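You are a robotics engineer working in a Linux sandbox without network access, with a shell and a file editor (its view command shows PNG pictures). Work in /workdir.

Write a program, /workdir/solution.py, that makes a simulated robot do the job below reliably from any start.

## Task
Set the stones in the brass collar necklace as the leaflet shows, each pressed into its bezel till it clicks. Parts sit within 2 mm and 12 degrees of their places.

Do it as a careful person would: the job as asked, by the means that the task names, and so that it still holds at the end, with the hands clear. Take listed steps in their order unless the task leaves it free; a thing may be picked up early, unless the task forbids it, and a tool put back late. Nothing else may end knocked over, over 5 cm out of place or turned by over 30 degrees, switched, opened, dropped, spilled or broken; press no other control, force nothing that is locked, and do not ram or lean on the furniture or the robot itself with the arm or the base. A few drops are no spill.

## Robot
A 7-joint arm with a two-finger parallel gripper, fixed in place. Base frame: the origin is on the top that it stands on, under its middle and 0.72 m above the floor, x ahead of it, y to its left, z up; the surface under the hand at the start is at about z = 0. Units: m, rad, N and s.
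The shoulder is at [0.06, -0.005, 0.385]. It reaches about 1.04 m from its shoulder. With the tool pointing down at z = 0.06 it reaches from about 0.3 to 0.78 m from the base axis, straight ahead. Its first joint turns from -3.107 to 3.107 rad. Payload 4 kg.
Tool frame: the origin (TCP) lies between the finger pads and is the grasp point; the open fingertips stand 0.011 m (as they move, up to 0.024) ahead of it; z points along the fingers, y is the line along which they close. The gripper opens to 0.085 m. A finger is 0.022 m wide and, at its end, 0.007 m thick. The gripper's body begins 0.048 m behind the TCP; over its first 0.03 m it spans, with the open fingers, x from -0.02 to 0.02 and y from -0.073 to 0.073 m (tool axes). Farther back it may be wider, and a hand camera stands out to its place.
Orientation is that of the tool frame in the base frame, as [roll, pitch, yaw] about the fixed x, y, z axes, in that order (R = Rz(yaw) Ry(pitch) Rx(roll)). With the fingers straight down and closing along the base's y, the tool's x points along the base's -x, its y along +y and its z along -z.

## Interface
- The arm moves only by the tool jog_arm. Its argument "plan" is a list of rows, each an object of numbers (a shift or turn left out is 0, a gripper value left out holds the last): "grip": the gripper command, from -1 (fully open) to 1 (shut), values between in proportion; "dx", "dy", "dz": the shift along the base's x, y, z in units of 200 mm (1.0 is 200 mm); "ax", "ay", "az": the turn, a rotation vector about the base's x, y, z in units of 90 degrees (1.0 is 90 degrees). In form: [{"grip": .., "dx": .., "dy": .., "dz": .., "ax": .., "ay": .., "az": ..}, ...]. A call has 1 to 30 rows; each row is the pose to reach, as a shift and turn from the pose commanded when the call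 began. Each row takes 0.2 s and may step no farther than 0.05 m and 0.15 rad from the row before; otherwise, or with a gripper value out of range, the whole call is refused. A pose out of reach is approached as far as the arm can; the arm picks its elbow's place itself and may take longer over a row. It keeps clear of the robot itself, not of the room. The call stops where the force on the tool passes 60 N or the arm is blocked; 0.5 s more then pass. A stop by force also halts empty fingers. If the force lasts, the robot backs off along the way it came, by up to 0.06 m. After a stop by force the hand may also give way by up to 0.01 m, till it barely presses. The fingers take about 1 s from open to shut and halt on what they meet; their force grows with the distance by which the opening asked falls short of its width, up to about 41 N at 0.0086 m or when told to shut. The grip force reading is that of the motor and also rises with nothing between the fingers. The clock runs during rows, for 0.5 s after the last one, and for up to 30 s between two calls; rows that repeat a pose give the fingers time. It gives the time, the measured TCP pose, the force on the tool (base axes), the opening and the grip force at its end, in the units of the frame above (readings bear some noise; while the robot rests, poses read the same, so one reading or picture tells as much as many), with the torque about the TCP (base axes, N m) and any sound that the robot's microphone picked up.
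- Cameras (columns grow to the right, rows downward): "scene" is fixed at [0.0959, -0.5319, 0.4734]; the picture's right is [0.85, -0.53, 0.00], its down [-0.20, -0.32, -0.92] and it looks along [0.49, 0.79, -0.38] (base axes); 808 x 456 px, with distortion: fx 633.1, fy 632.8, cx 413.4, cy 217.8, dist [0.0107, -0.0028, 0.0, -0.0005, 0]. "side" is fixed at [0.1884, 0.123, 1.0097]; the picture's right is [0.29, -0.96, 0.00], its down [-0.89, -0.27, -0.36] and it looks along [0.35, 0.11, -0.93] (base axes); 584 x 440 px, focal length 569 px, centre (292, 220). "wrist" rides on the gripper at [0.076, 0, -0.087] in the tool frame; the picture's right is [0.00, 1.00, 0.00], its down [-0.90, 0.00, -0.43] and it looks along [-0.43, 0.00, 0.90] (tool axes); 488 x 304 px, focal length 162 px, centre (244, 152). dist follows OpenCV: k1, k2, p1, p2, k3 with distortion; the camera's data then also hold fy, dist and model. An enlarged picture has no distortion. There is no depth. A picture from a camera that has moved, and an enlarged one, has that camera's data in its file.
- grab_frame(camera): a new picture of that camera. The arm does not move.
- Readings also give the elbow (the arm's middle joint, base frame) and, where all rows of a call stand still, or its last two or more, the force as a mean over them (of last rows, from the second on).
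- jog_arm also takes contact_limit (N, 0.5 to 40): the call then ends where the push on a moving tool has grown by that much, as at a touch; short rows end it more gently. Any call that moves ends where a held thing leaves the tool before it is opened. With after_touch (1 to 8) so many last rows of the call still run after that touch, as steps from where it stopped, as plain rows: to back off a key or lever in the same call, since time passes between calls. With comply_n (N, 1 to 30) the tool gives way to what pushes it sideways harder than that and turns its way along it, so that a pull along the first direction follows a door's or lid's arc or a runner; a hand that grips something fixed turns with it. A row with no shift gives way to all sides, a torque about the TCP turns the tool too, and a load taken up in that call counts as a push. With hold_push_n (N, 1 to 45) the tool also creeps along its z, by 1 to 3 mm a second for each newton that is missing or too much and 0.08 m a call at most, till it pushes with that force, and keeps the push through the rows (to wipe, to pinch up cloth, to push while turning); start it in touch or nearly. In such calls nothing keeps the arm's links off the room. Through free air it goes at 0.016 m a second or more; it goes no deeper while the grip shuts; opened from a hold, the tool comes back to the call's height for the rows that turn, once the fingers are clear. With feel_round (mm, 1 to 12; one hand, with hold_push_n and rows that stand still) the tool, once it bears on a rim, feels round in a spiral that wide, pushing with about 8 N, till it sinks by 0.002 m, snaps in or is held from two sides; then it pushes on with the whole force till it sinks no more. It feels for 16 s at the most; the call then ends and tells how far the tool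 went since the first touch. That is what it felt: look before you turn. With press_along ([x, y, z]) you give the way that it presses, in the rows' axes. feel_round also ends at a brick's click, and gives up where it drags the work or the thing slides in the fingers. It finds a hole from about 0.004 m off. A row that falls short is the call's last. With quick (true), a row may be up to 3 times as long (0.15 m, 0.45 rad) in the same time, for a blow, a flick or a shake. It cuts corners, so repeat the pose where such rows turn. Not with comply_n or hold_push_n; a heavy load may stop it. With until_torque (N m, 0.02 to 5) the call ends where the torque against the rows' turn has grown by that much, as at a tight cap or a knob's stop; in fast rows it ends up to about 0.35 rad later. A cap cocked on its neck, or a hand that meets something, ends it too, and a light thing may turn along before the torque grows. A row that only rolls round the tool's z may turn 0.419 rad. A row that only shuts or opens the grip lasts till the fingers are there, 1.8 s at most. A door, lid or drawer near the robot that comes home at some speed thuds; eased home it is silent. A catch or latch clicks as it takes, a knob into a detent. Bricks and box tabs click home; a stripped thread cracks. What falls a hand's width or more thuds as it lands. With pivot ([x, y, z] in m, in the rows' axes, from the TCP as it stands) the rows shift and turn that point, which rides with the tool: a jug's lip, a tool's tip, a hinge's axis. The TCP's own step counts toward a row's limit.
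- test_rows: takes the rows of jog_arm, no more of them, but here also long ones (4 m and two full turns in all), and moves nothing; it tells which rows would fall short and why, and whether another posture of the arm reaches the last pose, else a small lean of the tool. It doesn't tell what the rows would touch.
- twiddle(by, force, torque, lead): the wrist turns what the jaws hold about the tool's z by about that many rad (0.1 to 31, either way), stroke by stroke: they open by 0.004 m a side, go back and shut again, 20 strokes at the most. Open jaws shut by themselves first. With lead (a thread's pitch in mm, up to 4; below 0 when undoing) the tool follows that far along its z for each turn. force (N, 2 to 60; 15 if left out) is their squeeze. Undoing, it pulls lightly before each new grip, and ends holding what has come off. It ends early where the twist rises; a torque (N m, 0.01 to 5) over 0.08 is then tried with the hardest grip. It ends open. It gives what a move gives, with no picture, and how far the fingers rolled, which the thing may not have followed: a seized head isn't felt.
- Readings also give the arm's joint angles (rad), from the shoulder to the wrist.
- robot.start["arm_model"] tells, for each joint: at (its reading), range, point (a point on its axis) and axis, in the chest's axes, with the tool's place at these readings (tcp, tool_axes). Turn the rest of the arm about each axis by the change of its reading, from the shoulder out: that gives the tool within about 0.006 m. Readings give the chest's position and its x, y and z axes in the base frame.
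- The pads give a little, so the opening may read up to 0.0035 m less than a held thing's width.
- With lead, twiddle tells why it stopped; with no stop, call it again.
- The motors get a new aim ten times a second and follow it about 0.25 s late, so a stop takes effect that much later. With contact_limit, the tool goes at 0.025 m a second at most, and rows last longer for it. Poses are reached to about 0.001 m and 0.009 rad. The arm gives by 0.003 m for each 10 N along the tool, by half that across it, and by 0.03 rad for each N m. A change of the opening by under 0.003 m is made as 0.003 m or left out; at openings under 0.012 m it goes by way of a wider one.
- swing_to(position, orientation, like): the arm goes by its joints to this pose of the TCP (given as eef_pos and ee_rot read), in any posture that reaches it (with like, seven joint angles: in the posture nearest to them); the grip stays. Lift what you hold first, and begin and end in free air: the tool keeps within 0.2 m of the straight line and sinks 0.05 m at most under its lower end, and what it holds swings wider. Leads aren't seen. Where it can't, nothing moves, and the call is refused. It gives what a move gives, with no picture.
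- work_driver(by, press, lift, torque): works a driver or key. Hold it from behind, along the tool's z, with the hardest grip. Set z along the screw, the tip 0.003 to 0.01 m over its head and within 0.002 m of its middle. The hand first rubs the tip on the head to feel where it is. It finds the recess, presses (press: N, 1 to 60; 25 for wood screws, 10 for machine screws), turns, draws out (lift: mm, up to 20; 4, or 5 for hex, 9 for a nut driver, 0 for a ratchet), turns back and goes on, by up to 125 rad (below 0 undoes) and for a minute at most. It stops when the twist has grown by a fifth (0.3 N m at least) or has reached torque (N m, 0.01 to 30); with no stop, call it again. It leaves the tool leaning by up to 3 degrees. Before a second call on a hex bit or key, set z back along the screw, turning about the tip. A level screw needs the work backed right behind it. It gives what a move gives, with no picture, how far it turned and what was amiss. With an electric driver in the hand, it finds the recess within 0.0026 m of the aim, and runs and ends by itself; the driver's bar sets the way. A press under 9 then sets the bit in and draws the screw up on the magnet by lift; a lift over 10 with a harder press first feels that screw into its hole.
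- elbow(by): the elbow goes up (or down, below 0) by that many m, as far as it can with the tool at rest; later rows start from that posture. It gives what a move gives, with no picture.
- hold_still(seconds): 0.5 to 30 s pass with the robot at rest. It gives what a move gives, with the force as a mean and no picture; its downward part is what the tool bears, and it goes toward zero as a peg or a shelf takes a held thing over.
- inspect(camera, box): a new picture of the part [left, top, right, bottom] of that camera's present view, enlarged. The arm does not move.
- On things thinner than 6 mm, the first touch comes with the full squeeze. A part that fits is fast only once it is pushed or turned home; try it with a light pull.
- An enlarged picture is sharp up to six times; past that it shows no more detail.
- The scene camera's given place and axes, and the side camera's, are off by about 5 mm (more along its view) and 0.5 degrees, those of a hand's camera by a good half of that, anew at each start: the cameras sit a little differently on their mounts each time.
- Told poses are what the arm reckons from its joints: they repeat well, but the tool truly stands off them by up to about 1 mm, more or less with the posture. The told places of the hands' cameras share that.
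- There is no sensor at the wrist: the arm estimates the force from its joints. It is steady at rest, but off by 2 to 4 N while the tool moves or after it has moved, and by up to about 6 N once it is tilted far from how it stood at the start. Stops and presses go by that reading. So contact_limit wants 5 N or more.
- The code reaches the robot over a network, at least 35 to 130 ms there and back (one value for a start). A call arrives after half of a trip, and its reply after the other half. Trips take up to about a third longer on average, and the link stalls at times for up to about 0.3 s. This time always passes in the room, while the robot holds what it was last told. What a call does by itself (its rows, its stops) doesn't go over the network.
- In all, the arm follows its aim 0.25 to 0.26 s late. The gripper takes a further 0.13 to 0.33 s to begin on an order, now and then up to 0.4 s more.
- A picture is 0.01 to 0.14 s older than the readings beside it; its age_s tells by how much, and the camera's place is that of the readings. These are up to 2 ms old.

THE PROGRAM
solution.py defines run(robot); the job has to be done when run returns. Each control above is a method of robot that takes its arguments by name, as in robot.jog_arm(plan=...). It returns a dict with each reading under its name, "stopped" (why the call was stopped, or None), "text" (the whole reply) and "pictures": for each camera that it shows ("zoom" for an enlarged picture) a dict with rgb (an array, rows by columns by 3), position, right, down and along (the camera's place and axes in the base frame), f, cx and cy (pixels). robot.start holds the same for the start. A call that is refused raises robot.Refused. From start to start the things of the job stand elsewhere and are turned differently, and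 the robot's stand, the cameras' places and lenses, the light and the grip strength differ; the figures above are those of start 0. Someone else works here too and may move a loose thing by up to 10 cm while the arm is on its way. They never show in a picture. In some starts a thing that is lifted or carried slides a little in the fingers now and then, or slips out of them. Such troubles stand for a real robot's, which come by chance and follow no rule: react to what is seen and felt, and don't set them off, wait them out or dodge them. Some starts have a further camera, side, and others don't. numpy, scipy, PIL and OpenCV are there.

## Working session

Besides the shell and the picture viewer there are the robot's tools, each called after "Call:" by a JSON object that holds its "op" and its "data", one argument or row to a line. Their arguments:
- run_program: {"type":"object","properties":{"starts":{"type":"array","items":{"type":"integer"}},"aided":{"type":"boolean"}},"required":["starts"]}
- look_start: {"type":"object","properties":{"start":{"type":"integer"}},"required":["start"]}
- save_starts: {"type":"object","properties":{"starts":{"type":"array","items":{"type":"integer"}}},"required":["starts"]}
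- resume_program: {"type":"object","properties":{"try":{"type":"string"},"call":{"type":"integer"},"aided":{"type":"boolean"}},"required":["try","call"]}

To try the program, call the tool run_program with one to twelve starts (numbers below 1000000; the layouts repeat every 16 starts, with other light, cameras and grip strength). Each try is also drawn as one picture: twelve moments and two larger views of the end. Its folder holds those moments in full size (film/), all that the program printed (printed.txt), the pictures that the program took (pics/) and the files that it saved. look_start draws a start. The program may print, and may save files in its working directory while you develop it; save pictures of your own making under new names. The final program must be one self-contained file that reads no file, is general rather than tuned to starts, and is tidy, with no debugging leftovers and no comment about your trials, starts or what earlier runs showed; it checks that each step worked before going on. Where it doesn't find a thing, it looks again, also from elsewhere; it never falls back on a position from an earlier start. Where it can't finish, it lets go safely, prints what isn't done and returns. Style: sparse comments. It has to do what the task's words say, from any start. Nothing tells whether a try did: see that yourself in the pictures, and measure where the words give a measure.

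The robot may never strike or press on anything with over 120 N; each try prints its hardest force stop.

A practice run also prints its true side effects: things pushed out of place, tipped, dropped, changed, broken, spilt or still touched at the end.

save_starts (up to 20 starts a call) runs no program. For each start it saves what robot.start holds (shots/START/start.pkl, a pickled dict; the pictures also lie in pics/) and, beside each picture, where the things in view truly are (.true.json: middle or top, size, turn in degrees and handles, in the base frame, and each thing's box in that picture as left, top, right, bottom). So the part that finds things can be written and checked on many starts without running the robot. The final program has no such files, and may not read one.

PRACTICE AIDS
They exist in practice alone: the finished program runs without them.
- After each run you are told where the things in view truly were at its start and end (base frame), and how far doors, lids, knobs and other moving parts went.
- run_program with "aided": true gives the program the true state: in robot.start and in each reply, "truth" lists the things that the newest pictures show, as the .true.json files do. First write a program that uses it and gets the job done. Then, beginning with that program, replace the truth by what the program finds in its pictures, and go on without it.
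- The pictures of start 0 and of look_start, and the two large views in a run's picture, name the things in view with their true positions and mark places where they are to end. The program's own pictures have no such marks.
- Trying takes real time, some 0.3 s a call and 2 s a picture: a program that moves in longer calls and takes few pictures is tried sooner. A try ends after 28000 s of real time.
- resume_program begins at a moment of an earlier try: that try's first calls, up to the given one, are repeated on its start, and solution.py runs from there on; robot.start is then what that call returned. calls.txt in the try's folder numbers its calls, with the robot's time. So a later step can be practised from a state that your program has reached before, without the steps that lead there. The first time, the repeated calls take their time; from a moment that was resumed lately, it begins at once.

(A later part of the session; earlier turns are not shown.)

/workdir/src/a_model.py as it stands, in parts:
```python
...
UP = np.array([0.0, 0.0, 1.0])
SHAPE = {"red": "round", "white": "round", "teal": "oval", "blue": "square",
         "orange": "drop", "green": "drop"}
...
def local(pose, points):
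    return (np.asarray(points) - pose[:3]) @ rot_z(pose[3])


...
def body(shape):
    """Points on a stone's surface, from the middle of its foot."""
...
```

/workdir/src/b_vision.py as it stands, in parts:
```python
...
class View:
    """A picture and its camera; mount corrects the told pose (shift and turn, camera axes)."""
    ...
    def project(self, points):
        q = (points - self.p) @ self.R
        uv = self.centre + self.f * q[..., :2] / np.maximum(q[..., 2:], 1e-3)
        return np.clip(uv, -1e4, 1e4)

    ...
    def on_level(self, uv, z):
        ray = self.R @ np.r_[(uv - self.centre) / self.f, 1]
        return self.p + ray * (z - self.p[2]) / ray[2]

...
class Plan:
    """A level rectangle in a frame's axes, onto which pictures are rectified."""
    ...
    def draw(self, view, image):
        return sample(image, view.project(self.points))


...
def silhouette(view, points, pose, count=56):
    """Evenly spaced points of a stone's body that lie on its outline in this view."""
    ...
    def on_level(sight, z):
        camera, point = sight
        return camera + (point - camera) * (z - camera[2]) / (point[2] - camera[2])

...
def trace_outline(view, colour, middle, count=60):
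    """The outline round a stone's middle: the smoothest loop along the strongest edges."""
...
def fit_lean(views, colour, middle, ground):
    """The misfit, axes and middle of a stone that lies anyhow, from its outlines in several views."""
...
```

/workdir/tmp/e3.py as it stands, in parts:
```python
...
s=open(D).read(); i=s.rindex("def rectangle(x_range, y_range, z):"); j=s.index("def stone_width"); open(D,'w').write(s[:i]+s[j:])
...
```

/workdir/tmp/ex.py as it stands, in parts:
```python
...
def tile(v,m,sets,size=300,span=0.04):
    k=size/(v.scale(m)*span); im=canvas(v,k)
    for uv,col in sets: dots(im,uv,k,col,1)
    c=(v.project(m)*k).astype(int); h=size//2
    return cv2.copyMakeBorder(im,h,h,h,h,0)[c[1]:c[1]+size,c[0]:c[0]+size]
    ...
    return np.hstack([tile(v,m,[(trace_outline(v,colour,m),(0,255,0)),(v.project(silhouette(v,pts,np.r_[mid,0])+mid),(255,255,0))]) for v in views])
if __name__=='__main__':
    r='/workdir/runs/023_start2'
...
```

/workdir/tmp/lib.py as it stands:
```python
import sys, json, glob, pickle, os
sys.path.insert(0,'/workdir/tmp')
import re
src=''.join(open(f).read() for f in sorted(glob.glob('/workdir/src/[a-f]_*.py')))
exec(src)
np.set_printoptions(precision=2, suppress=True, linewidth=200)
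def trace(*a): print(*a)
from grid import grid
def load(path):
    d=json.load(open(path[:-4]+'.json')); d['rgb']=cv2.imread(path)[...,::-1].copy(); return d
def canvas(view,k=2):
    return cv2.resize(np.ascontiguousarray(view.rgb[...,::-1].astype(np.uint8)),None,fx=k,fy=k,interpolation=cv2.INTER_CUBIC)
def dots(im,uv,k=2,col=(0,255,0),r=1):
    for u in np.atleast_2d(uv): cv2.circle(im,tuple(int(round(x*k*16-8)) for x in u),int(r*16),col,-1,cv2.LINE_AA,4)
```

Call:
{"op": "run_program", "data": {
  "starts": [2,3,4,5],
  "aided": true
}}

```text
start 2: the program ran to its end; ended at 4432 s after 3536 calls; force stops 0; side effects: none; picture: runs/026_start2/film.png
truly, at the start (base frame, m): red round stone middle [0.581, 0.38, 0.034], turned -135.0 degrees; white round stone middle [0.418, 0.132, 0.034], turned -135.0 degrees; red round stone middle [0.337, 0.136, 0.034], turned -135.0 degrees; white round stone middle [0.704, 0.334, 0.034], turned -135.0 degrees; red round stone middle [0.662, 0.376, 0.034], turned -135.0 degrees; white round stone middle [0.658, 0.457, 0.034], turned -135.0 degrees; red round stone middle [0.421, 0.051, 0.034], turned -135.0 degrees; teal oval stone middle [0.298, 0.097, 0.034], turned -135.0 degrees; blue square stone middle [0.379, 0.093, 0.034], turned -135.0 degrees; teal oval stone middle [0.62, 0.418, 0.034], turned -135.0 degrees; blue square stone middle [0.743, 0.372, 0.034], turned -135.0 degrees; teal oval stone middle [0.701, 0.415, 0.034], turned -135.0 degrees; orange drop stone middle [0.376, 0.175, 0.034], turned -135.0 degrees; green drop stone middle [0.623, 0.337, 0.034], turned -135.0 degrees; orange drop stone middle [0.34, 0.054, 0.034], turned -135.0 degrees; brass collar middle [0.551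, 0.204, 0.027], turned -135.0 degrees
truly, at the end (base frame, m): red round stone middle [0.601, 0.246, 0.031], turned -159.0 degrees; white round stone middle [0.53, 0.224, 0.031], turned 176.0 degrees; red round stone middle [0.506, 0.154, 0.031], turned 0.0 degrees; white round stone middle [0.575, 0.247, 0.031], turned 177.0 degrees; red round stone middle [0.551, 0.239, 0.031], turned 117.0 degrees; white round stone middle [0.506, 0.179, 0.031], turned -144.0 degrees; red round stone middle [0.515, 0.204, 0.031], turned -130.0 degrees; teal oval stone middle [0.509, 0.246, 0.031], turned 44.0 degrees; blue square stone middle [0.538, 0.266, 0.031], turned -135.0 degrees; teal oval stone middle [0.571, 0.276, 0.031], turned -135.0 degrees; blue square stone middle [0.596, 0.044, 0.032], turned -18.0 degrees; teal oval stone middle [0.477, 0.185, 0.031], turned 44.0 degrees; orange drop stone middle [0.514, 0.291, 0.031], turned -135.0 degrees; green drop stone middle [0.486, 0.269, 0.031], turned -136.0 degrees; orange drop stone middle [0.464, 0.242, 0.031], turned -137.0 degrees; brass collar middle [0.551, 0.203, 0.027], turned -136.0 degrees
solution.py:1358: RuntimeWarning: invalid value encountered in arccos
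  trace("  examined", len(views), "cost", cost, "tilt", np.degrees(np.arccos(min(1, axes[2, 2]))), "level", (level - self.felt) * 1e3, "edges", edges, "at", local(self.tray, stone.pose[:3]) * 1e3)  #dbg
Stopped: a step of the leaflet could not be finished
14 done

start 3: the program ran to its end; ended at 5845 s after 4594 calls; force stops 0; side effects: none; picture: runs/026_start3/film.png
truly, at the start (base frame, m): red round stone middle [0.142, 0.529, 0.034], turned -90.0 degrees; white round stone middle [0.202, 0.239, 0.034], turned -90.0 degrees; red round stone middle [0.142, 0.184, 0.034], turned -90.0 degrees; white round stone middle [0.262, 0.584, 0.034], turned -90.0 degrees; red round stone middle [0.202, 0.584, 0.034], turned -90.0 degrees; white round stone middle [0.142, 0.639, 0.034], turned -90.0 degrees; red round stone middle [0.262, 0.184, 0.034], turned -90.0 degrees; teal oval stone middle [0.142, 0.129, 0.034], turned -90.0 degrees; blue square stone middle [0.202, 0.184, 0.034], turned -90.0 degrees; teal oval stone middle [0.142, 0.584, 0.034], turned -90.0 degrees; blue square stone middle [0.262, 0.639, 0.034], turned -90.0 degrees; teal oval stone middle [0.202, 0.639, 0.034], turned -90.0 degrees; orange drop stone middle [0.142, 0.239, 0.034], turned -90.0 degrees; green drop stone middle [0.202, 0.529, 0.034], turned -90.0 degrees; orange drop stone middle [0.202, 0.129, 0.034], turned -90.0 degrees; collar necklace leaflet middle [0.522, 0.384, 0.133], turned -90.0 degrees
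truly, at the end (base frame, m): red round stone middle [0.219, 0.41, 0.031], turned 69.0 degrees; white round stone middle [0.295, 0.332, 0.03], turned 93.0 degrees; red round stone middle [0.25, 0.318, 0.031], turned 155.0 degrees; white round stone middle [0.23, 0.433, 0.031], turned -21.0 degrees; red round stone middle [0.248, 0.451, 0.031], turned -59.0 degrees; white round stone middle [0.215, 0.384, 0.031], turned 0.0 degrees; red round stone middle [0.219, 0.359, 0.031], turned -104.0 degrees; teal oval stone middle [0.185, 0.384, 0.031], turned -89.0 degrees; blue square stone middle [0.191, 0.35, 0.031], turned 90.0 degrees; teal oval stone middle [0.207, 0.318, 0.031], turned 91.0 degrees; blue square stone middle [0.19, 0.419, 0.031], turned -89.0 degrees; teal oval stone middle [0.206, 0.45, 0.031], turned -90.0 degrees; orange drop stone middle [0.157, 0.349, 0.031], turned -90.0 degrees; green drop stone middle [0.152, 0.384, 0.031], turned -90.0 degrees; orange drop stone middle [0.156, 0.419, 0.031], turned -91.0 degrees; brass collar middle [0.245, 0.385, 0.027], turned -89.0 degrees
Stopped: a step of the leaflet could not be finished
14 done

start 4: the program ran to its end; ended at 2777 s after 2169 calls; force stops 0; side effects: none; picture: runs/026_start4/film.png
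truly, at the start (base frame, m): red round stone middle [0.581, 0.309, 0.034], turned -135.0 degrees; white round stone middle [0.418, 0.061, 0.034], turned -135.0 degrees; red round stone middle [0.337, 0.065, 0.034], turned -135.0 degrees; white round stone middle [0.704, 0.263, 0.034], turned -135.0 degrees; red round stone middle [0.662, 0.305, 0.034], turned -135.0 degrees; white round stone middle [0.658, 0.387, 0.034], turned -135.0 degrees; red round stone middle [0.421, -0.02, 0.034], turned -135.0 degrees; teal oval stone middle [0.298, 0.026, 0.034], turned -135.0 degrees; blue square stone middle [0.379, 0.023, 0.034], turned -135.0 degrees; teal oval stone middle [0.619, 0.348, 0.034], turned -135.0 degrees; blue square stone middle [0.743, 0.302, 0.034], turned -135.0 degrees; teal oval stone middle [0.701, 0.344, 0.034], turned -135.0 degrees; orange drop stone middle [0.375, 0.104, 0.034], turned -135.0 degrees; green drop stone middle [0.623, 0.266, 0.034], turned -135.0 degrees; orange drop stone middle [0.34, -0.016, 0.034], turned -135.0 degrees; brass collar middle [0.551, 0.133, 0.027], turned -135.0 degrees
truly, at the end (base frame, m): red round stone middle [0.602, 0.178, 0.031], turned -131.0 degrees; white round stone middle [0.531, 0.155, 0.031], turned -44.0 degrees; red round stone middle [0.508, 0.084, 0.031], turned 50.0 degrees; white round stone middle [0.576, 0.178, 0.031], turned 120.0 degrees; red round stone middle [0.552, 0.17, 0.031], turned 96.0 degrees; white round stone middle [0.508, 0.11, 0.031], turned -68.0 degrees; red round stone middle [0.516, 0.134, 0.031], turned -172.0 degrees; teal oval stone middle [0.478, 0.114, 0.031], turned 45.0 degrees; blue square stone middle [0.489, 0.148, 0.031], turned 45.0 degrees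; teal oval stone middle [0.571, 0.208, 0.031], turned -135.0 degrees; blue square stone middle [0.538, 0.197, 0.031], turned -135.0 degrees; teal oval stone middle [0.51, 0.176, 0.031], turned -135.0 degrees; orange drop stone middle [0.514, 0.221, 0.031], turned -135.0 degrees; green drop stone middle [0.486, 0.199, 0.031], turned -136.0 degrees; orange drop stone middle [0.465, 0.171, 0.031], turned -135.0 degrees; brass collar middle [0.552, 0.133, 0.027], turned -135.0 degrees
15 done

start 5: the program ran to its end; ended at 3712 s after 2834 calls; force stops 0; side effects: none; picture: runs/026_start5/film.png
truly, at the start (base frame, m): red round stone middle [0.475, 0.344, 0.034], turned -135.0 degrees; white round stone middle [0.312, 0.097, 0.034], turned -135.0 degrees; red round stone middle [0.231, 0.1, 0.034], turned -135.0 degrees; white round stone middle [0.598, 0.298, 0.034], turned -135.0 degrees; red round stone middle [0.556, 0.341, 0.034], turned -135.0 degrees; white round stone middle [0.552, 0.422, 0.034], turned -135.0 degrees; red round stone middle [0.315, 0.015, 0.034], turned -135.0 degrees; teal oval stone middle [0.192, 0.061, 0.034], turned -135.0 degrees; blue square stone middle [0.273, 0.058, 0.034], turned -135.0 degrees; teal oval stone middle [0.513, 0.383, 0.034], turned -135.0 degrees; blue square stone middle [0.637, 0.337, 0.034], turned -135.0 degrees; teal oval stone middle [0.595, 0.38, 0.034], turned -135.0 degrees; orange drop stone middle [0.269, 0.139, 0.034], turned -135.0 degrees; green drop stone middle [0.517, 0.302, 0.034], turned -135.0 degrees; orange drop stone middle [0.234, 0.019, 0.034], turned -135.0 degrees; brass collar middle [0.445, 0.169, 0.027], turned -135.0 degrees
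truly, at the end (base frame, m): red round stone middle [0.401, 0.119, 0.031], turned 155.0 degrees; white round stone middle [0.423, 0.189, 0.031], turned -97.0 degrees; red round stone middle [0.408, 0.169, 0.031], turned -9.0 degrees; white round stone middle [0.469, 0.212, 0.031], turned -69.0 degrees; red round stone middle [0.494, 0.212, 0.031], turned -105.0 degrees; white round stone middle [0.401, 0.144, 0.031], turned 9.0 degrees; red round stone middle [0.444, 0.204, 0.031], turned 45.0 degrees; teal oval stone middle [0.371, 0.149, 0.031], turned -135.0 degrees; blue square stone middle [0.431, 0.231, 0.031], turned -46.0 degrees; teal oval stone middle [0.464, 0.242, 0.031], turned -135.0 degrees; blue square stone middle [0.382, 0.182, 0.031], turned -45.0 degrees; teal oval stone middle [0.402, 0.211, 0.031], turned -134.0 degrees; orange drop stone middle [0.407, 0.256, 0.031], turned -136.0 degrees; green drop stone middle [0.379, 0.234, 0.031], turned -135.0 degrees; orange drop stone middle [0.357, 0.206, 0.031], turned -135.0 degrees; brass collar middle [0.445, 0.168, 0.027], turned -135.0 degrees
15 done
```

```bash
cd /workdir; cat > tmp/story.py <<'EOF'
import sys,re
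# one line per bezel: the sequence of events
for d in sys.argv[1:]:
    print('=====',d)
    cur=None; out=''
    for l in open(d+'/log.txt'):
        l=re.sub(r'\s+',' ',l.strip()); w=l.split()
        if ' PICK ' in l:
            key=re.search(r'PICK (.*) attempt',l)[1]
            if key!=cur:
                if out: print(out)
                cur=key; out=f'{w[0]} {key}:'
            out+=' |'
        elif l.startswith('INJECTED'): out+=' DROP(%s)'%','.join(str(round(float(x))) for x in re.search(r'\[(.*)\]',l)[1].split()[:2])
        elif l.startswith('examined'): out+=' ex%.0f'%float(w[5].replace('nan','180'))+('!' if float(w[3])>1.6 else '')
        elif l.startswith('TRUE'): out+='/%s%s'%(w[2],'p' if w[-1]=='True' else '')
        elif l.startswith('search'):
            m=re.search(r' s(\d+)$',out); out=out[:m.start()]+' s%d'%(int(m[1])+1) if m else out+' s1'
        elif l.startswith('grasp'): out+=' G' if 'direct True' in l else ' g(%.1f>%.1f)'%(float(w[4]),float(w[5]))
        elif l.startswith('closed') and abs(float(w[1])-float(w[3]))>1.5: out+=' w%s/%.0f'%(w[1],float(w[3]))
        elif l.startswith('slant'): last=l
        elif l.startswith('LOST') and not out.endswith(')'): out+=' LOST'
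        else:
            for k,t in (('put down','pd'),('DONE','OK'),('FILLED','NOSNAP'),('no grasp','nog'),('descent','desc'),('gone from the top','gone'),('gone from the slant','gone2'),('UNWOUND','UNW'),('TRAVEL','TF'),('NO ROUTE','NR'),('top press','top'),('no top','notop'),('bezel not','nobez'),('missed','miss')):
                if l.startswith(k): out+=' '+t
    print(out)
EOF
python3 tmp/story.py runs/026_* | cut -c1-700
```

```text
===== runs/026_start2
61 red [-66.2 4.2]: | G DROP(-120,-62) s1 | ex87/90 g(-0.1>1.0) pd | ex0/0 G OK
181 white [-48.1 -13.9]: | g(0.1>0.1) pd | G DROP(-33,4) s1 | ex165/164 g(-0.5>1.0) w0.0/15 LOST s1 | ex133/131 g(-0.6>0.2) s1 | ex87/90 g(-0.1>1.0) pd | ex0/0 G OK
400 red [-25.3 -25.5]: | G DROP(-85,-31) s1 | ex91/90 g(-0.3>1.0) pd | ex3/0 G OK
521 white [ 0. -29.5]: | G DROP(0,-27) s1 | ex1/0 G OK
598 red [ 25.3 -25.5]: | G DROP(27,-23) s1 | ex7/20p g(0.0>0.0) pd | G OK
690 white [ 48.1 -13.9]: | g(0.1>0.1) pd | G DROP(44,-14) s1 | ex1/0 G OK
785 red [66.2 4.2]: | G DROP(65,8) s1 | ex1/0 G OK
865 teal [-65.7 -38.1]: | G DROP(-135,-75) s1 | ex0/0 G OK
944 blue [-34.5 -53.9]: | g(0.3>0.3) pd | G DROP(-28,-44) s3 | ex90/90p g(0.5>-0.8) pd | ex1/0 G LOST s3 | ex94/75p | G OK
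1144 teal [ 0. -59.5]: | g(-0.5>-0.5) pd | G DROP(-5,11) s1 | ex2/0 G nobez nobez nobez nobez nobez pd | G nobez nobez nobez nobez nobez pd | G nobez nobez nobez nobez nobez pd | G nobez nobez nobez nobez nobez pd | G nobez nobez nobez nobez nobez pd | G nobez nobez nobez nobez nobez pd | G nobez nobez nobez nobez nobez pd | G nobez nobez nobez nobez nobez pd | G nobez nobez nobez nobez nobez pd | G nobez nobez nobez nobez nobez pd
1802 blue [ 34.5 -53.9]: | ex97/75p g(-0.1>1.0) pd | ex180/180 g(-0.6>1.0) pd | ex89/90 g(-0.3>1.0) pd | ex1/0 G DROP(98,14) s1 | ex179/180 g(-0.6>1.0) TF LOST s3 | ex99!/90 nog | ex0!/90 nog | ex83!/90 nog s1 | ex84!/90 nog s1 | ex147!/90 nog s1 | ex78!/90 nog s1 | ex77!/90 nog
2238 teal [ 65.7 -38.1]: | G DROP(66,-41) s1 | ex11/17p | g(-0.3>-0.3) pd | G nobez nobez nobez nobez nobez pd | G nobez nobez nobez TF LOST s1 | ex179/180 g(-0.6>0.9) TF LOST s1 | ex180/180 g(-0.6>1.0) pd | ex90/90 g(-0.3>1.0) pd | ex0/0 G nobez nobez nobez nobez nobez pd | G nobez nobez nobez nobez nobez pd | G nobez nobez nobez nobez nobez pd | G nobez nobez nobez nobez nobez pd
2843 teal [ 0. -59.5]: | G OK s4
2888 blue [ 34.5 -53.9]: | ex149!/90 nog s1 | ex81!/90 nog s1 | ex80!/90 nog s1 | ex147!/90 nog s1 | ex68!/90 nog s1 | ex81!/90 nog s1 | ex73!/90 nog s1 | ex92!/90 nog s1 | ex0!/90 nog s1 | ex0!/90 nog s1 | ex144!/90 nog s1 | ex85!/90 nog
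3196 teal [ 65.7 -38.1]: | ex6/9p g(0.0>0.0) pd | G OK s4
3289 blue [ 34.5 -53.9]: | ex3!/90 nog s1 | ex71!/90 nog s1 | ex0!/90 nog s1 | ex104!/90 nog s1 | ex0!/90 nog s1 | ex0!/90 nog s1 | ex81!/90 nog s1 | ex83!/90 nog s2 | ex0!/90 nog s1 | ex75!/90 nog s1 | ex82!/90 nog s1 | ex83!/90 nog s8
3643 orange [-35. -88.]: | ex3/0 G DROP(63,-99) s1 | ex1/0 G OK
3746 green [ 0. -92.2]: | G DROP(-46,-77) s1 | ex5/5 g(0.1>0.1) pd | G OK
3849 orange [ 35. -88.]: | ex2/0 G DROP(69,-81) s1 | ex179/180 g(-0.6>1.0) w0.0/25 LOST s1 | ex11/170 g(0.1>0.1) pd | | ex14/170 G pd | | ex13/170 G LOST s1 | ex11/141p | ex141/141p g(-0.8>0.2) w21.3/26 LOST s1 | ex17/144p g(-0.6>-0.3) pd | ex180/180 g(-0.6>1.0) pd | ex89/90 g(-0.1>1.0) w20.7/24 miss pd | ex2/0 G OK
===== runs/026_start3
 s9
96 red [-66.2 4.2]: | G DROP(-78,-10) s1 | ex11/164p | G OK s4
191 white [-48.1 -13.9]: | G DROP(-137,2) s1 | ex0/0 G OK
267 red [-25.3 -25.5]: | G DROP(147,7) s1 | ex84/90 g(-0.3>1.0) desc | ex177/0 g(-0.6>0.9) TF LOST s1 | ex19/164 g(-0.5>-0.2) pd | ex179/180 g(-0.6>1.0) w0.0/14 LOST s1 | ex167/164 g(-0.5>1.0) w0.0/15 LOST s1 | ex11/164p g(-0.5>-0.5) pd | | ex166/164 g(-0.5>1.0) pd | ex88/90 g(-0.1>1.0) pd | ex4/0 G OK
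664 white [ 0. -29.5]: | g(-0.1>-0.1) pd | G DROP(24,45) s1 | ex167/164 g(-0.5>1.0) miss desc miss | ex167/164 g(-0.5>1.0) w0.0/15 LOST s1 | G OK
822 red [ 25.3 -25.5]: | ex86/90 g(-0.3>1.0) pd | ex4/0 G DROP(24,-20) s2 | ex90/90p g(-0.1>1.0) pd | ex4/0 G OK
1030 white [ 48.1 -13.9]: | ex128/131 s19 | gone s9 | gone s9 | gone s9 | gone s9 | gone s9 | gone s20 | gone s9 | gone s9 | gone s9 | gone s9 | gone
1547 red [66.2 4.2]: | ex21/164 g(0.0>0.4) pd | ex174/180 g(-0.6>0.9) pd | ex88/90 g(-0.1>1.0) pd | ex2/0 G DROP(20,23) s1 | ex26/131 g(-0.5>0.0) pd | ex166/164 g(-0.5>0.9) pd | UNW ex93/90 g(-0.1>1.0) pd | ex1/0 G OK s9
1944 white [ 48.1 -13.9]: | gone s9 | ex82!/0p nog s9 | gone s19 | gone s9 | ex0!/131p nog s9 | gone s9 | gone s9 | gone s9 | gone s9 | gone s9 | gone s9 | gone s9 | gone s9 | gone s9 | gone s9 | gone s15 | gone s9 | gone s9 | gone s21 | gone s9 | ex0!/0p nog s9 | gone s20 | gone s9 | gone
3020 teal [-65.7 -38.1]: | ex2/0 G DROP(-68,-44) s1 | ex3/0 G nobez nobez nobez nobez nobez pd | ex4/0 g(-0.6>-0.6) pd | G nobez nobez nobez nobez nobez pd | G nobez nobez nobez nobez nobez pd | G nobez nobez nobez nobez nobez pd | G nobez nobez nobez nobez nobez pd | G nobez nobez nobez nobez nobez pd | G nobez nobez nobez nobez nobez pd | G nobez nobez nobez nobez nobez pd | G nobez nobez nobez nobez nobez pd | G nobez nobez nobez nobez nobez pd
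3687 blue [-34.5 -53.9]: | G DROP(-175,-8) s1 | ex2/0 G OK
3757 teal [ 0. -59.5]: | G DROP(-76,8) s1 | ex2/0 G OK
3831 blue [ 34.5 -53.9]: | ex0/0 g(-0.5>-0.5) pd | G DROP(34,-51) s1 | ex91/90p g(0.5>-0.8) pd | ex1/0 G OK
3997 teal [ 65.7 -38.1]: | ex5/2p g(0.0>0.0) pd | G DROP(63,-34) s1 | ex177/0p g(-0.6>0.9) TF LOST s1 | ex93/90 g(0.8>-0.8) w11.8/24 pd | ex91/90 g(0.1>-0.8) pd | ex0/0 G OK
4251 teal [-65.7 -38.1]: | G OK s8
4315 orange [-35. -88.]: | ex167/0 g(-0.8>1.0) w0.0/24 LOST s1 | ex8/11 g(-0.8>-0.8) pd | ex1/0 g(-0.5>-0.5) pd | G DROP(-34,-91) s1 | ex13/0p | ex13/0p | ex13/0p s34 | G nobez nobez nobez nobez nobez pd | G nobez nobez nobez nobez nobez pd | G nobez nobez nobez nobez nobez pd | G nobez nobez nobez nobez nobez pd | G nobez nobez nobez nobez nobez pd
4995 green [ 0. -92.2]: | ex2/0 G DROP(-115,-58) s1 | ex90/90 g(-0.1>1.0) w22.4/24 pd | ex1/0 G OK
5145 orange [ 35. -88.]: | G DROP(19,-31) s1 | ex128/49p g(0.6>-0.1) pd | ex90/90 g(-0.3>1.0) pd | ex2/0 G OK s34
5451 orange [-35. -88.]: | ex12/0p s34 | ex11/0p s34 | ex12/0p g(0.0>0.0) pd | G OK
===== runs/026_start4
64 red [-66.2 4.2]: | G DROP(-114,-65) s1 | ex0/0 G OK
144 white [-48.1 -13.9]: | G DROP(-132,2) s1 | ex0/0 G OK
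221 red [-25.3 -25.5]: | G DROP(-31,-32) s1 | ex0/0p g(0.0>0.0) pd | G OK
319 white [ 0. -29.5]: | G DROP(107,-37) s1 | ex164/164 g(-0.3>1.0) pd | ex91/90 g(-0.1>1.0) pd | ex0/0 G OK
500 red [ 25.3 -25.5]: | G DROP(146,-3) s1 | ex0/0 G OK
576 white [ 48.1 -13.9]: | G DROP(-212,-87) s1 | ex130/131 g(-0.8>1.0) w0.0/15 LOST s1 | ex88/90 g(0.5>-0.8) pd | ex0/0 G OK
739 red [66.2 4.2]: | G DROP(133,-46) s1 | ex128/131 g(-0.6>1.0) desc | ex130/131 g(-0.8>1.0) miss w0.0/15 LOST s1 | ex17/164 g(-0.1>-0.4) pd | ex179/180 g(-0.6>0.9) pd | ex90/90 g(-0.1>1.0) pd | ex0/0 G OK
1020 teal [-65.7 -38.1]: | G DROP(-70,-39) s1 | ex2/0p | g(-0.1>-0.1) pd | G nobez nobez nobez nobez nobez pd | G nobez nobez nobez nobez nobez pd | G nobez nobez nobez nobez nobez pd | G nobez nobez nobez nobez nobez pd | G nobez nobez nobez nobez nobez pd | G nobez nobez nobez nobez nobez pd | G nobez nobez nobez nobez nobez pd | G nobez nobez nobez nobez nobez pd | G nobez nobez nobez nobez nobez pd
1561 blue [-34.5 -53.9]: | g(0.1>0.1) pd | G DROP(-119,39) s1 | ex0/0 G OK
1660 teal [ 0. -59.5]: | G DROP(-2,-62) s1 | ex126/134p g(0.8>-0.8) pd | ex0/0 G OK
1778 blue [ 34.5 -53.9]: | G DROP(80,-50) s1 | ex0/0p | ex0/0p | ex0/0p g(-0.1>-0.1) pd | G OK
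1922 teal [ 65.7 -38.1]: | g(-0.3>-0.3) pd | G DROP(43,-22) s1 | ex13/19p | ex13/19p g(0.6>0.6) pd | G OK
2087 teal [-65.7 -38.1]: | ex3/0p | ex2/0p g(0.3>0.3) pd | G OK
2199 orange [-35. -88.]: | ex0/0 G DROP(72,-95) s1 | ex0/0 G OK
2294 green [ 0. -92.2]: | ex1/0 G DROP(-86,-63) s1 | ex12/170 G TF LOST s1 | ex154/138p | ex135/138p g(-0.8>0.1) pd | ex92/90 g(-0.3>1.0) pd | ex0/0 G OK
2551 orange [ 35. -88.]: | G DROP(123,-66) s1 | ex147/147 g(-0.8>0.3) pd | ex88/90 g(-0.3>1.0) TF LOST s1 | ex87/90 g(0.0>1.0) pd | ex1/0 G OK
===== runs/026_start5
60 red [-66.2 4.2]: | G DROP(-66,4) s1 | ex11/90p | G OK
148 white [-48.1 -13.9]: | ex9!/0p nog | G DROP(62,-29) s9 | gone s9 | gone s9 | ex12/90p s9 | gone s9 | gone s20 | miss gone s9 | ex1/0 G OK
598 red [-25.3 -25.5]: | g(-0.3>-0.3) pd | G DROP(-27,-26) s1 | ex10/88p g(0.0>0.0) w11.6/14 miss miss pd miss | ex23/131 g(0.0>-0.4) pd | ex166/164 g(-0.5>0.9) pd | ex92/90 g(-0.1>1.0) pd | ex0/0 G OK s9
914 white [ 0. -29.5]: | gone s9 | ex90/90p g(-0.1>1.0) pd | ex1/0 G DROP(2,3) s5 | ex0/0 G OK
1095 red [ 25.3 -25.5]: | ex0/0 g(-0.3>-0.3) pd | G DROP(9,16) s1 | ex167/164 g(-0.5>0.9) miss w0.0/15 LOST s1 | ex128/131 g(0.0>-0.7) pd | ex90/90 g(-0.1>1.0) pd | ex0/0 G OK
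1318 white [ 48.1 -13.9]: | ex1/0 G DROP(-175,-76) s1 | ex166/164 g(-0.8>0.9) w0.0/15 LOST s1 | ex129/131 | ex130/131 g(0.6>-0.1) pd | ex91/90 g(0.1>-0.8) pd | ex0/0 G OK
1537 red [66.2 4.2]: | ex12/90p | ex90/90p g(0.1>-0.8) pd | ex0/0 G DROP(50,9) s1 | ex90/90 g(0.0>1.0) pd | ex0/0 G OK
1733 teal [-65.7 -38.1]: | ex0/0 G DROP(-145,-95) s1 | ex90/90 g(-0.3>1.0) pd | ex0/0 G OK
1875 blue [-34.5 -53.9]: | ex2/0 G DROP(-38,-55) s1 | ex6/180p | ex6/180p | g(-0.3>-0.3) pd | G OK
2036 teal [ 0. -59.5]: | ex1/0 G DROP(-1,-64) s1 | ex4/0p g(-0.3>-0.3) pd | G OK
2144 blue [ 34.5 -53.9]: | ex124/130p g(-0.6>1.0) pd | ex0/0 G DROP(34,-56) s1 | ex10/18p | ex11/18p s1 | ex11/18p s34
2446 teal [ 65.7 -38.1]: | ex0/0 g(-0.6>-0.6) pd | G DROP(13,20) s1 | ex0/0 G OK s34
2701 blue [ 34.5 -53.9]: | ex8/15p s34 | ex8/15p s34 | ex8/15p gone2 s34 | ex9/15p g(-0.6>-0.6) w17.6/19 pd | ex0/0 G OK
3281 orange [-35. -88.]: | ex1/0 g(-0.5>-0.5) pd | G DROP(-35,-83) s1 | ex15/17 g(-0.3>-0.1) pd | ex0/0 G OK
3428 green [ 0. -92.2]: | G DROP(-1,-100) s1 | ex64/62p g(0.9>-0.2) w21.6/24 pd | ex0/0 G OK
3542 orange [ 35. -88.]: | ex0/0 g(-0.5>-0.5) pd | G DROP(29,-81) s1 | ex15/18p g(-0.1>0.1) pd | ex0/0 G OK
```

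```bash
cd /workdir/tmp; cat > ev.py <<'EOF'
exec(open('/workdir/tmp/ex.py').read().split("if __name__")[0])
def trace(*a): pass
DATA=[]
for r in sorted(glob.glob('/workdir/runs/*/leans.pkl')):
    seen=[]
    for d in pickle.load(open(r,'rb')):
        key=(d[0],tuple(d[5]['centre']),d[5]['tilt'])
        if seen.count(key)<2 and np.linalg.norm(d[3][:2]-d[5]['centre'][:2])<0.008 and len(d[1])>=3: DATA.append(d)
        seen.append(key)
def tilt(R): return np.degrees(np.arccos(np.clip(R[2,2],-1,1)))
def sheet(idx,fits,name='g.png',size=200):
    rows=[]
    for i in idx:
        colour,pics,mount,m,ground,t,felt,plate=DATA[i]
        c,R,mid=fits[i][:3]
        pts=(body(SHAPE[colour])-UP*0.006)@R.T
        row=[]
        for p in pics:
            v=View(p,mount)
            row.append(tile(v,m,[(trace_outline(v,colour,m),(0,255,0)),(v.project(silhouette(v,pts,np.r_[mid,0])+mid)[::2],(255,255,0))],size))
        row+=[np.zeros_like(row[0])]*(4-len(row)); im=np.hstack(row)
        cv2.putText(im,'%d: true %d fit %.0f c %.2f'%(i,t['tilt'],tilt(R),c),(3,14),0,0.5,(0,255,255)); rows.append(im)
    if len(rows)%2: rows.append(np.zeros_like(rows[0]))
    cv2.imwrite(name,np.vstack([np.hstack(rows[i:i+2]) for i in range(0,len(rows),2)]))
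def one(i):
    colour,pics,mount,m,ground,t,felt,plate=DATA[i]
    return fit_lean([View(p,mount) for p in pics],colour,m,ground-0.0005)
if __name__=='__main__':
    from multiprocessing import Pool
    fits=Pool(os.cpu_count()).map(one,range(len(DATA)))
    bad=[i for i,f in enumerate(fits) if abs(tilt(f[1])-DATA[i][5]['tilt'])>20]
    print(os.cpu_count(),len(DATA),len(bad),[(i,DATA[i][0],DATA[i][5]['tilt'],round(tilt(fits[i][1])),round(float(fits[i][0]),2),'p'*int(DATA[i][7])) for i in bad])
    pickle.dump(fits,open('fits.pkl','wb'))
    sheet(bad[:12],fits)
EOF
time python3 ev.py
```

```text
2 182 27 [(17, 'blue', 75, 97, 0.77, 'p'), (35, 'orange', 170, 11, 1.51, ''), (36, 'orange', 170, 14, 0.3, ''), (37, 'orange', 170, 13, 0.31, ''), (38, 'orange', 141, 11, 1.18, 'p'), (39, 'orange', 141, 11, 1.28, 'p'), (40, 'orange', 144, 19, 1.16, 'p'), (44, 'red', 164, 11, 0.56, 'p'), (47, 'red', 0, 177, 0.41, ''), (48, 'red', 164, 19, 0.42, ''), (51, 'red', 164, 11, 0.61, 'p'), (53, 'red', 90, 24, 0.47, ''), (62, 'red', 164, 21, 0.47, ''), (66, 'red', 131, 26, 0.65, ''), (79, 'teal', 0, 177, 0.62, 'p'), (83, 'orange', 0, 167, 0.65, ''), (91, 'orange', 49, 127, 1.13, 'p'), (106, 'red', 164, 16, 0.22, ''), (122, 'green', 170, 12, 0.27, ''), (131, 'red', 90, 11, 0.66, 'p'), (132, 'white', 90, 12, 0.41, 'p'), (134, 'red', 88, 10, 0.85, 'p'), (135, 'red', 131, 23, 0.37, ''), (153, 'red', 90, 12, 0.63, 'p'), (161, 'blue', 180, 6, 0.37, 'p'), (162, 'blue', 180, 6, 0.34, 'p'), (177, 'green', 62, 114, 0.8, 'p')]
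real	0m31.101s
user	0m50.400s
sys	0m1.265s
```

View /workdir/tmp/g.png

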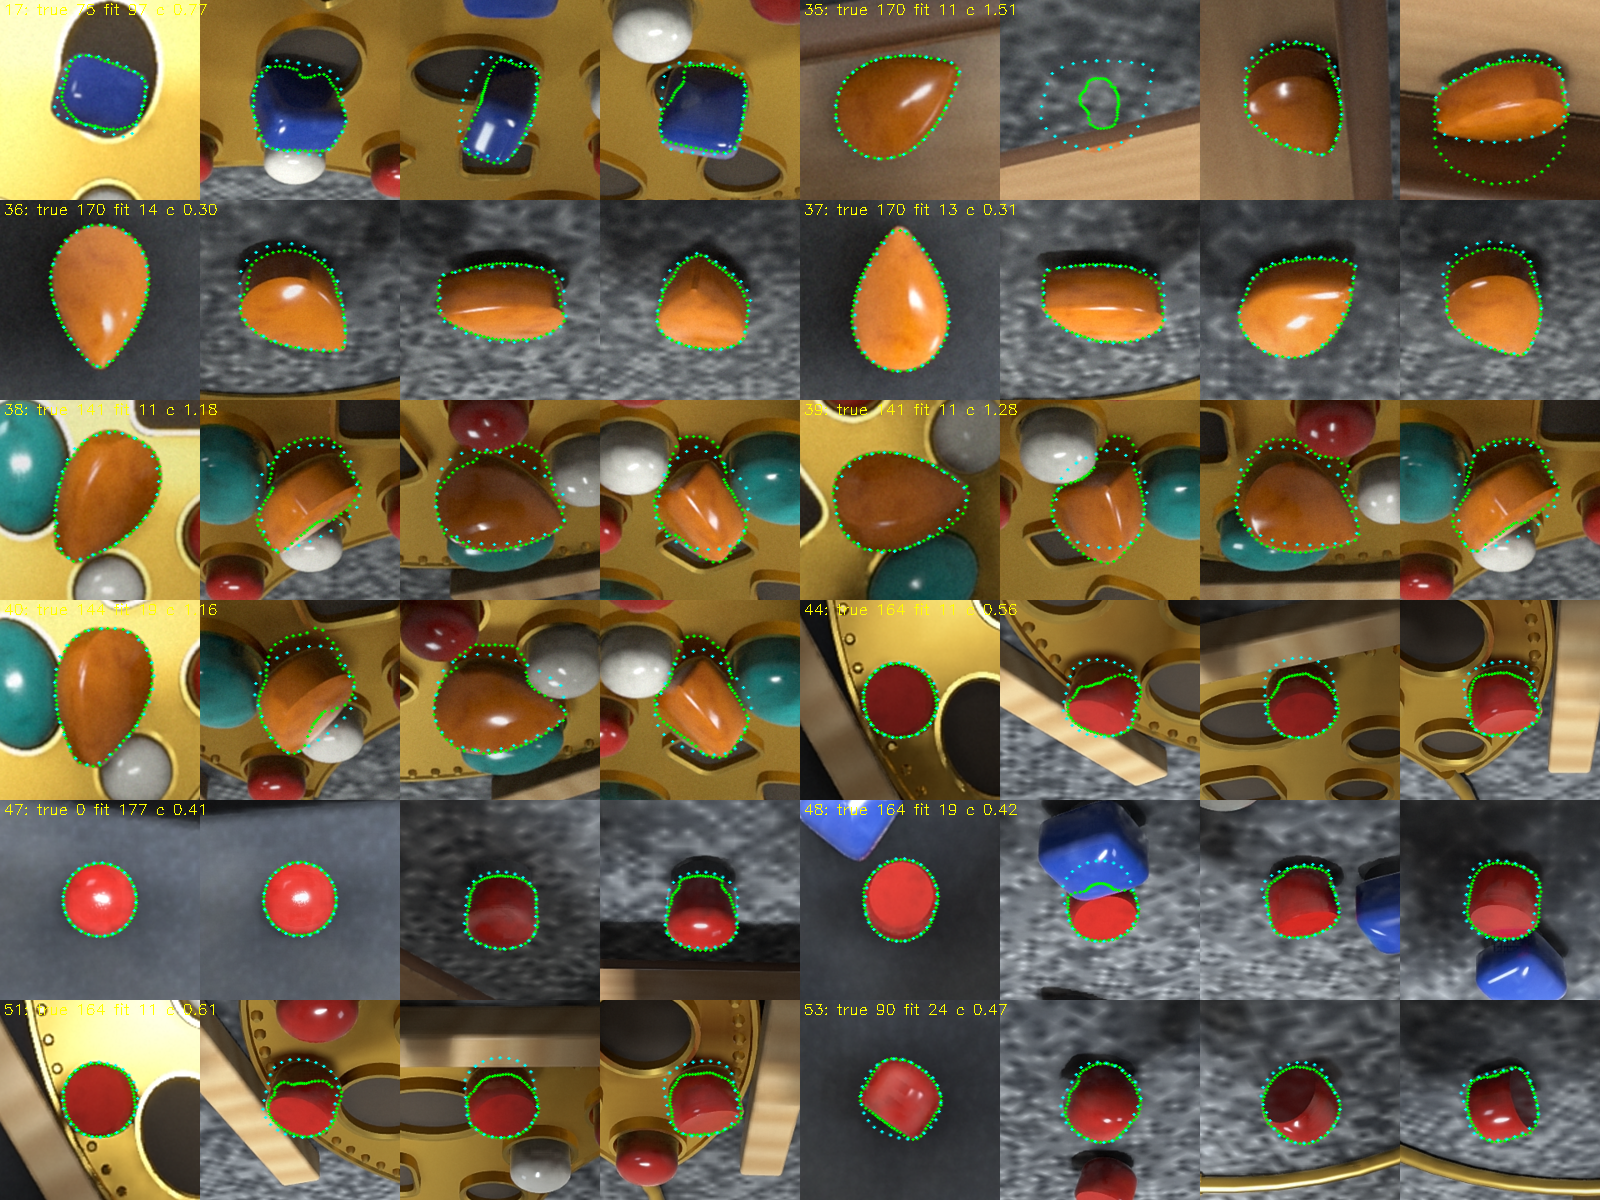

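```bash
cd /workdir/tmp; cat > pr.py <<'EOF'
exec(open('/workdir/tmp/ev.py').read().split("if __name__")[0])
fits=pickle.load(open('fits.pkl','rb'))
ims=[]
for i,d in enumerate(DATA):
    colour,pics,mount,m,ground,t,felt,plate=d
    c,R,mid=fits[i]
    if t['tilt']==90 and abs(tilt(R)-90)<8 and not plate and c<0.6:
        v=View(pics[0],mount)
        a=R[:,2]; yaw=np.arctan2(a[1],a[0])-np.pi/2
        plan=Plan(np.r_[mid,yaw],(-0.015,0.015),(-0.009,0.009),0.03/400)
        im=plan.draw(v,v.rgb)[::-1,:,::-1].astype(np.uint8).copy()
        pts=(body(SHAPE[colour])-UP*0.006)@R.T
        s=silhouette(v,pts,np.r_[mid,0],90)+mid
        q=np.array([local(np.r_[mid,yaw],v.on_level(u,mid[2])) for u in v.project(s)])
        dots(im,np.c_[(q[:,0]+0.015),(0.009-q[:,1])]/(0.03/400),1,(255,255,0),1)
        cv2.putText(im,str(i),(3,14),0,0.5,(0,255,255))
        ims.append((colour,im[:240,:400]))
sel=[]
for c in ('red','white','teal','blue','orange','green'): sel+=[im for k,im in ims if k==c][:4 if c in('red','white') else 2]
sel+=[np.zeros_like(sel[0])]*(-len(sel)%4)
cv2.imwrite('g.png',np.vstack([np.hstack(sel[i:i+4]) for i in range(0,len(sel),4)]))
EOF
python3 pr.py
```

```text
Traceback (most recent call last):
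  File "/workdir/tmp/pr.py", line 1, in <module>
    exec(open('/workdir/tmp/ev.py').read().split("if __name__")[0])
    ~~~~^^^^^^^^^^^^^^^^^^^^^^^^^^^^^^^^^^^^^^^^^^^^^^^^^^^^^^^^^^^
  File "<string>", line 1
    exec(open('/workdir/tmp/ex.py').read().split("
                                                 ^
SyntaxError: unterminated string literal (detected at line 1)
```

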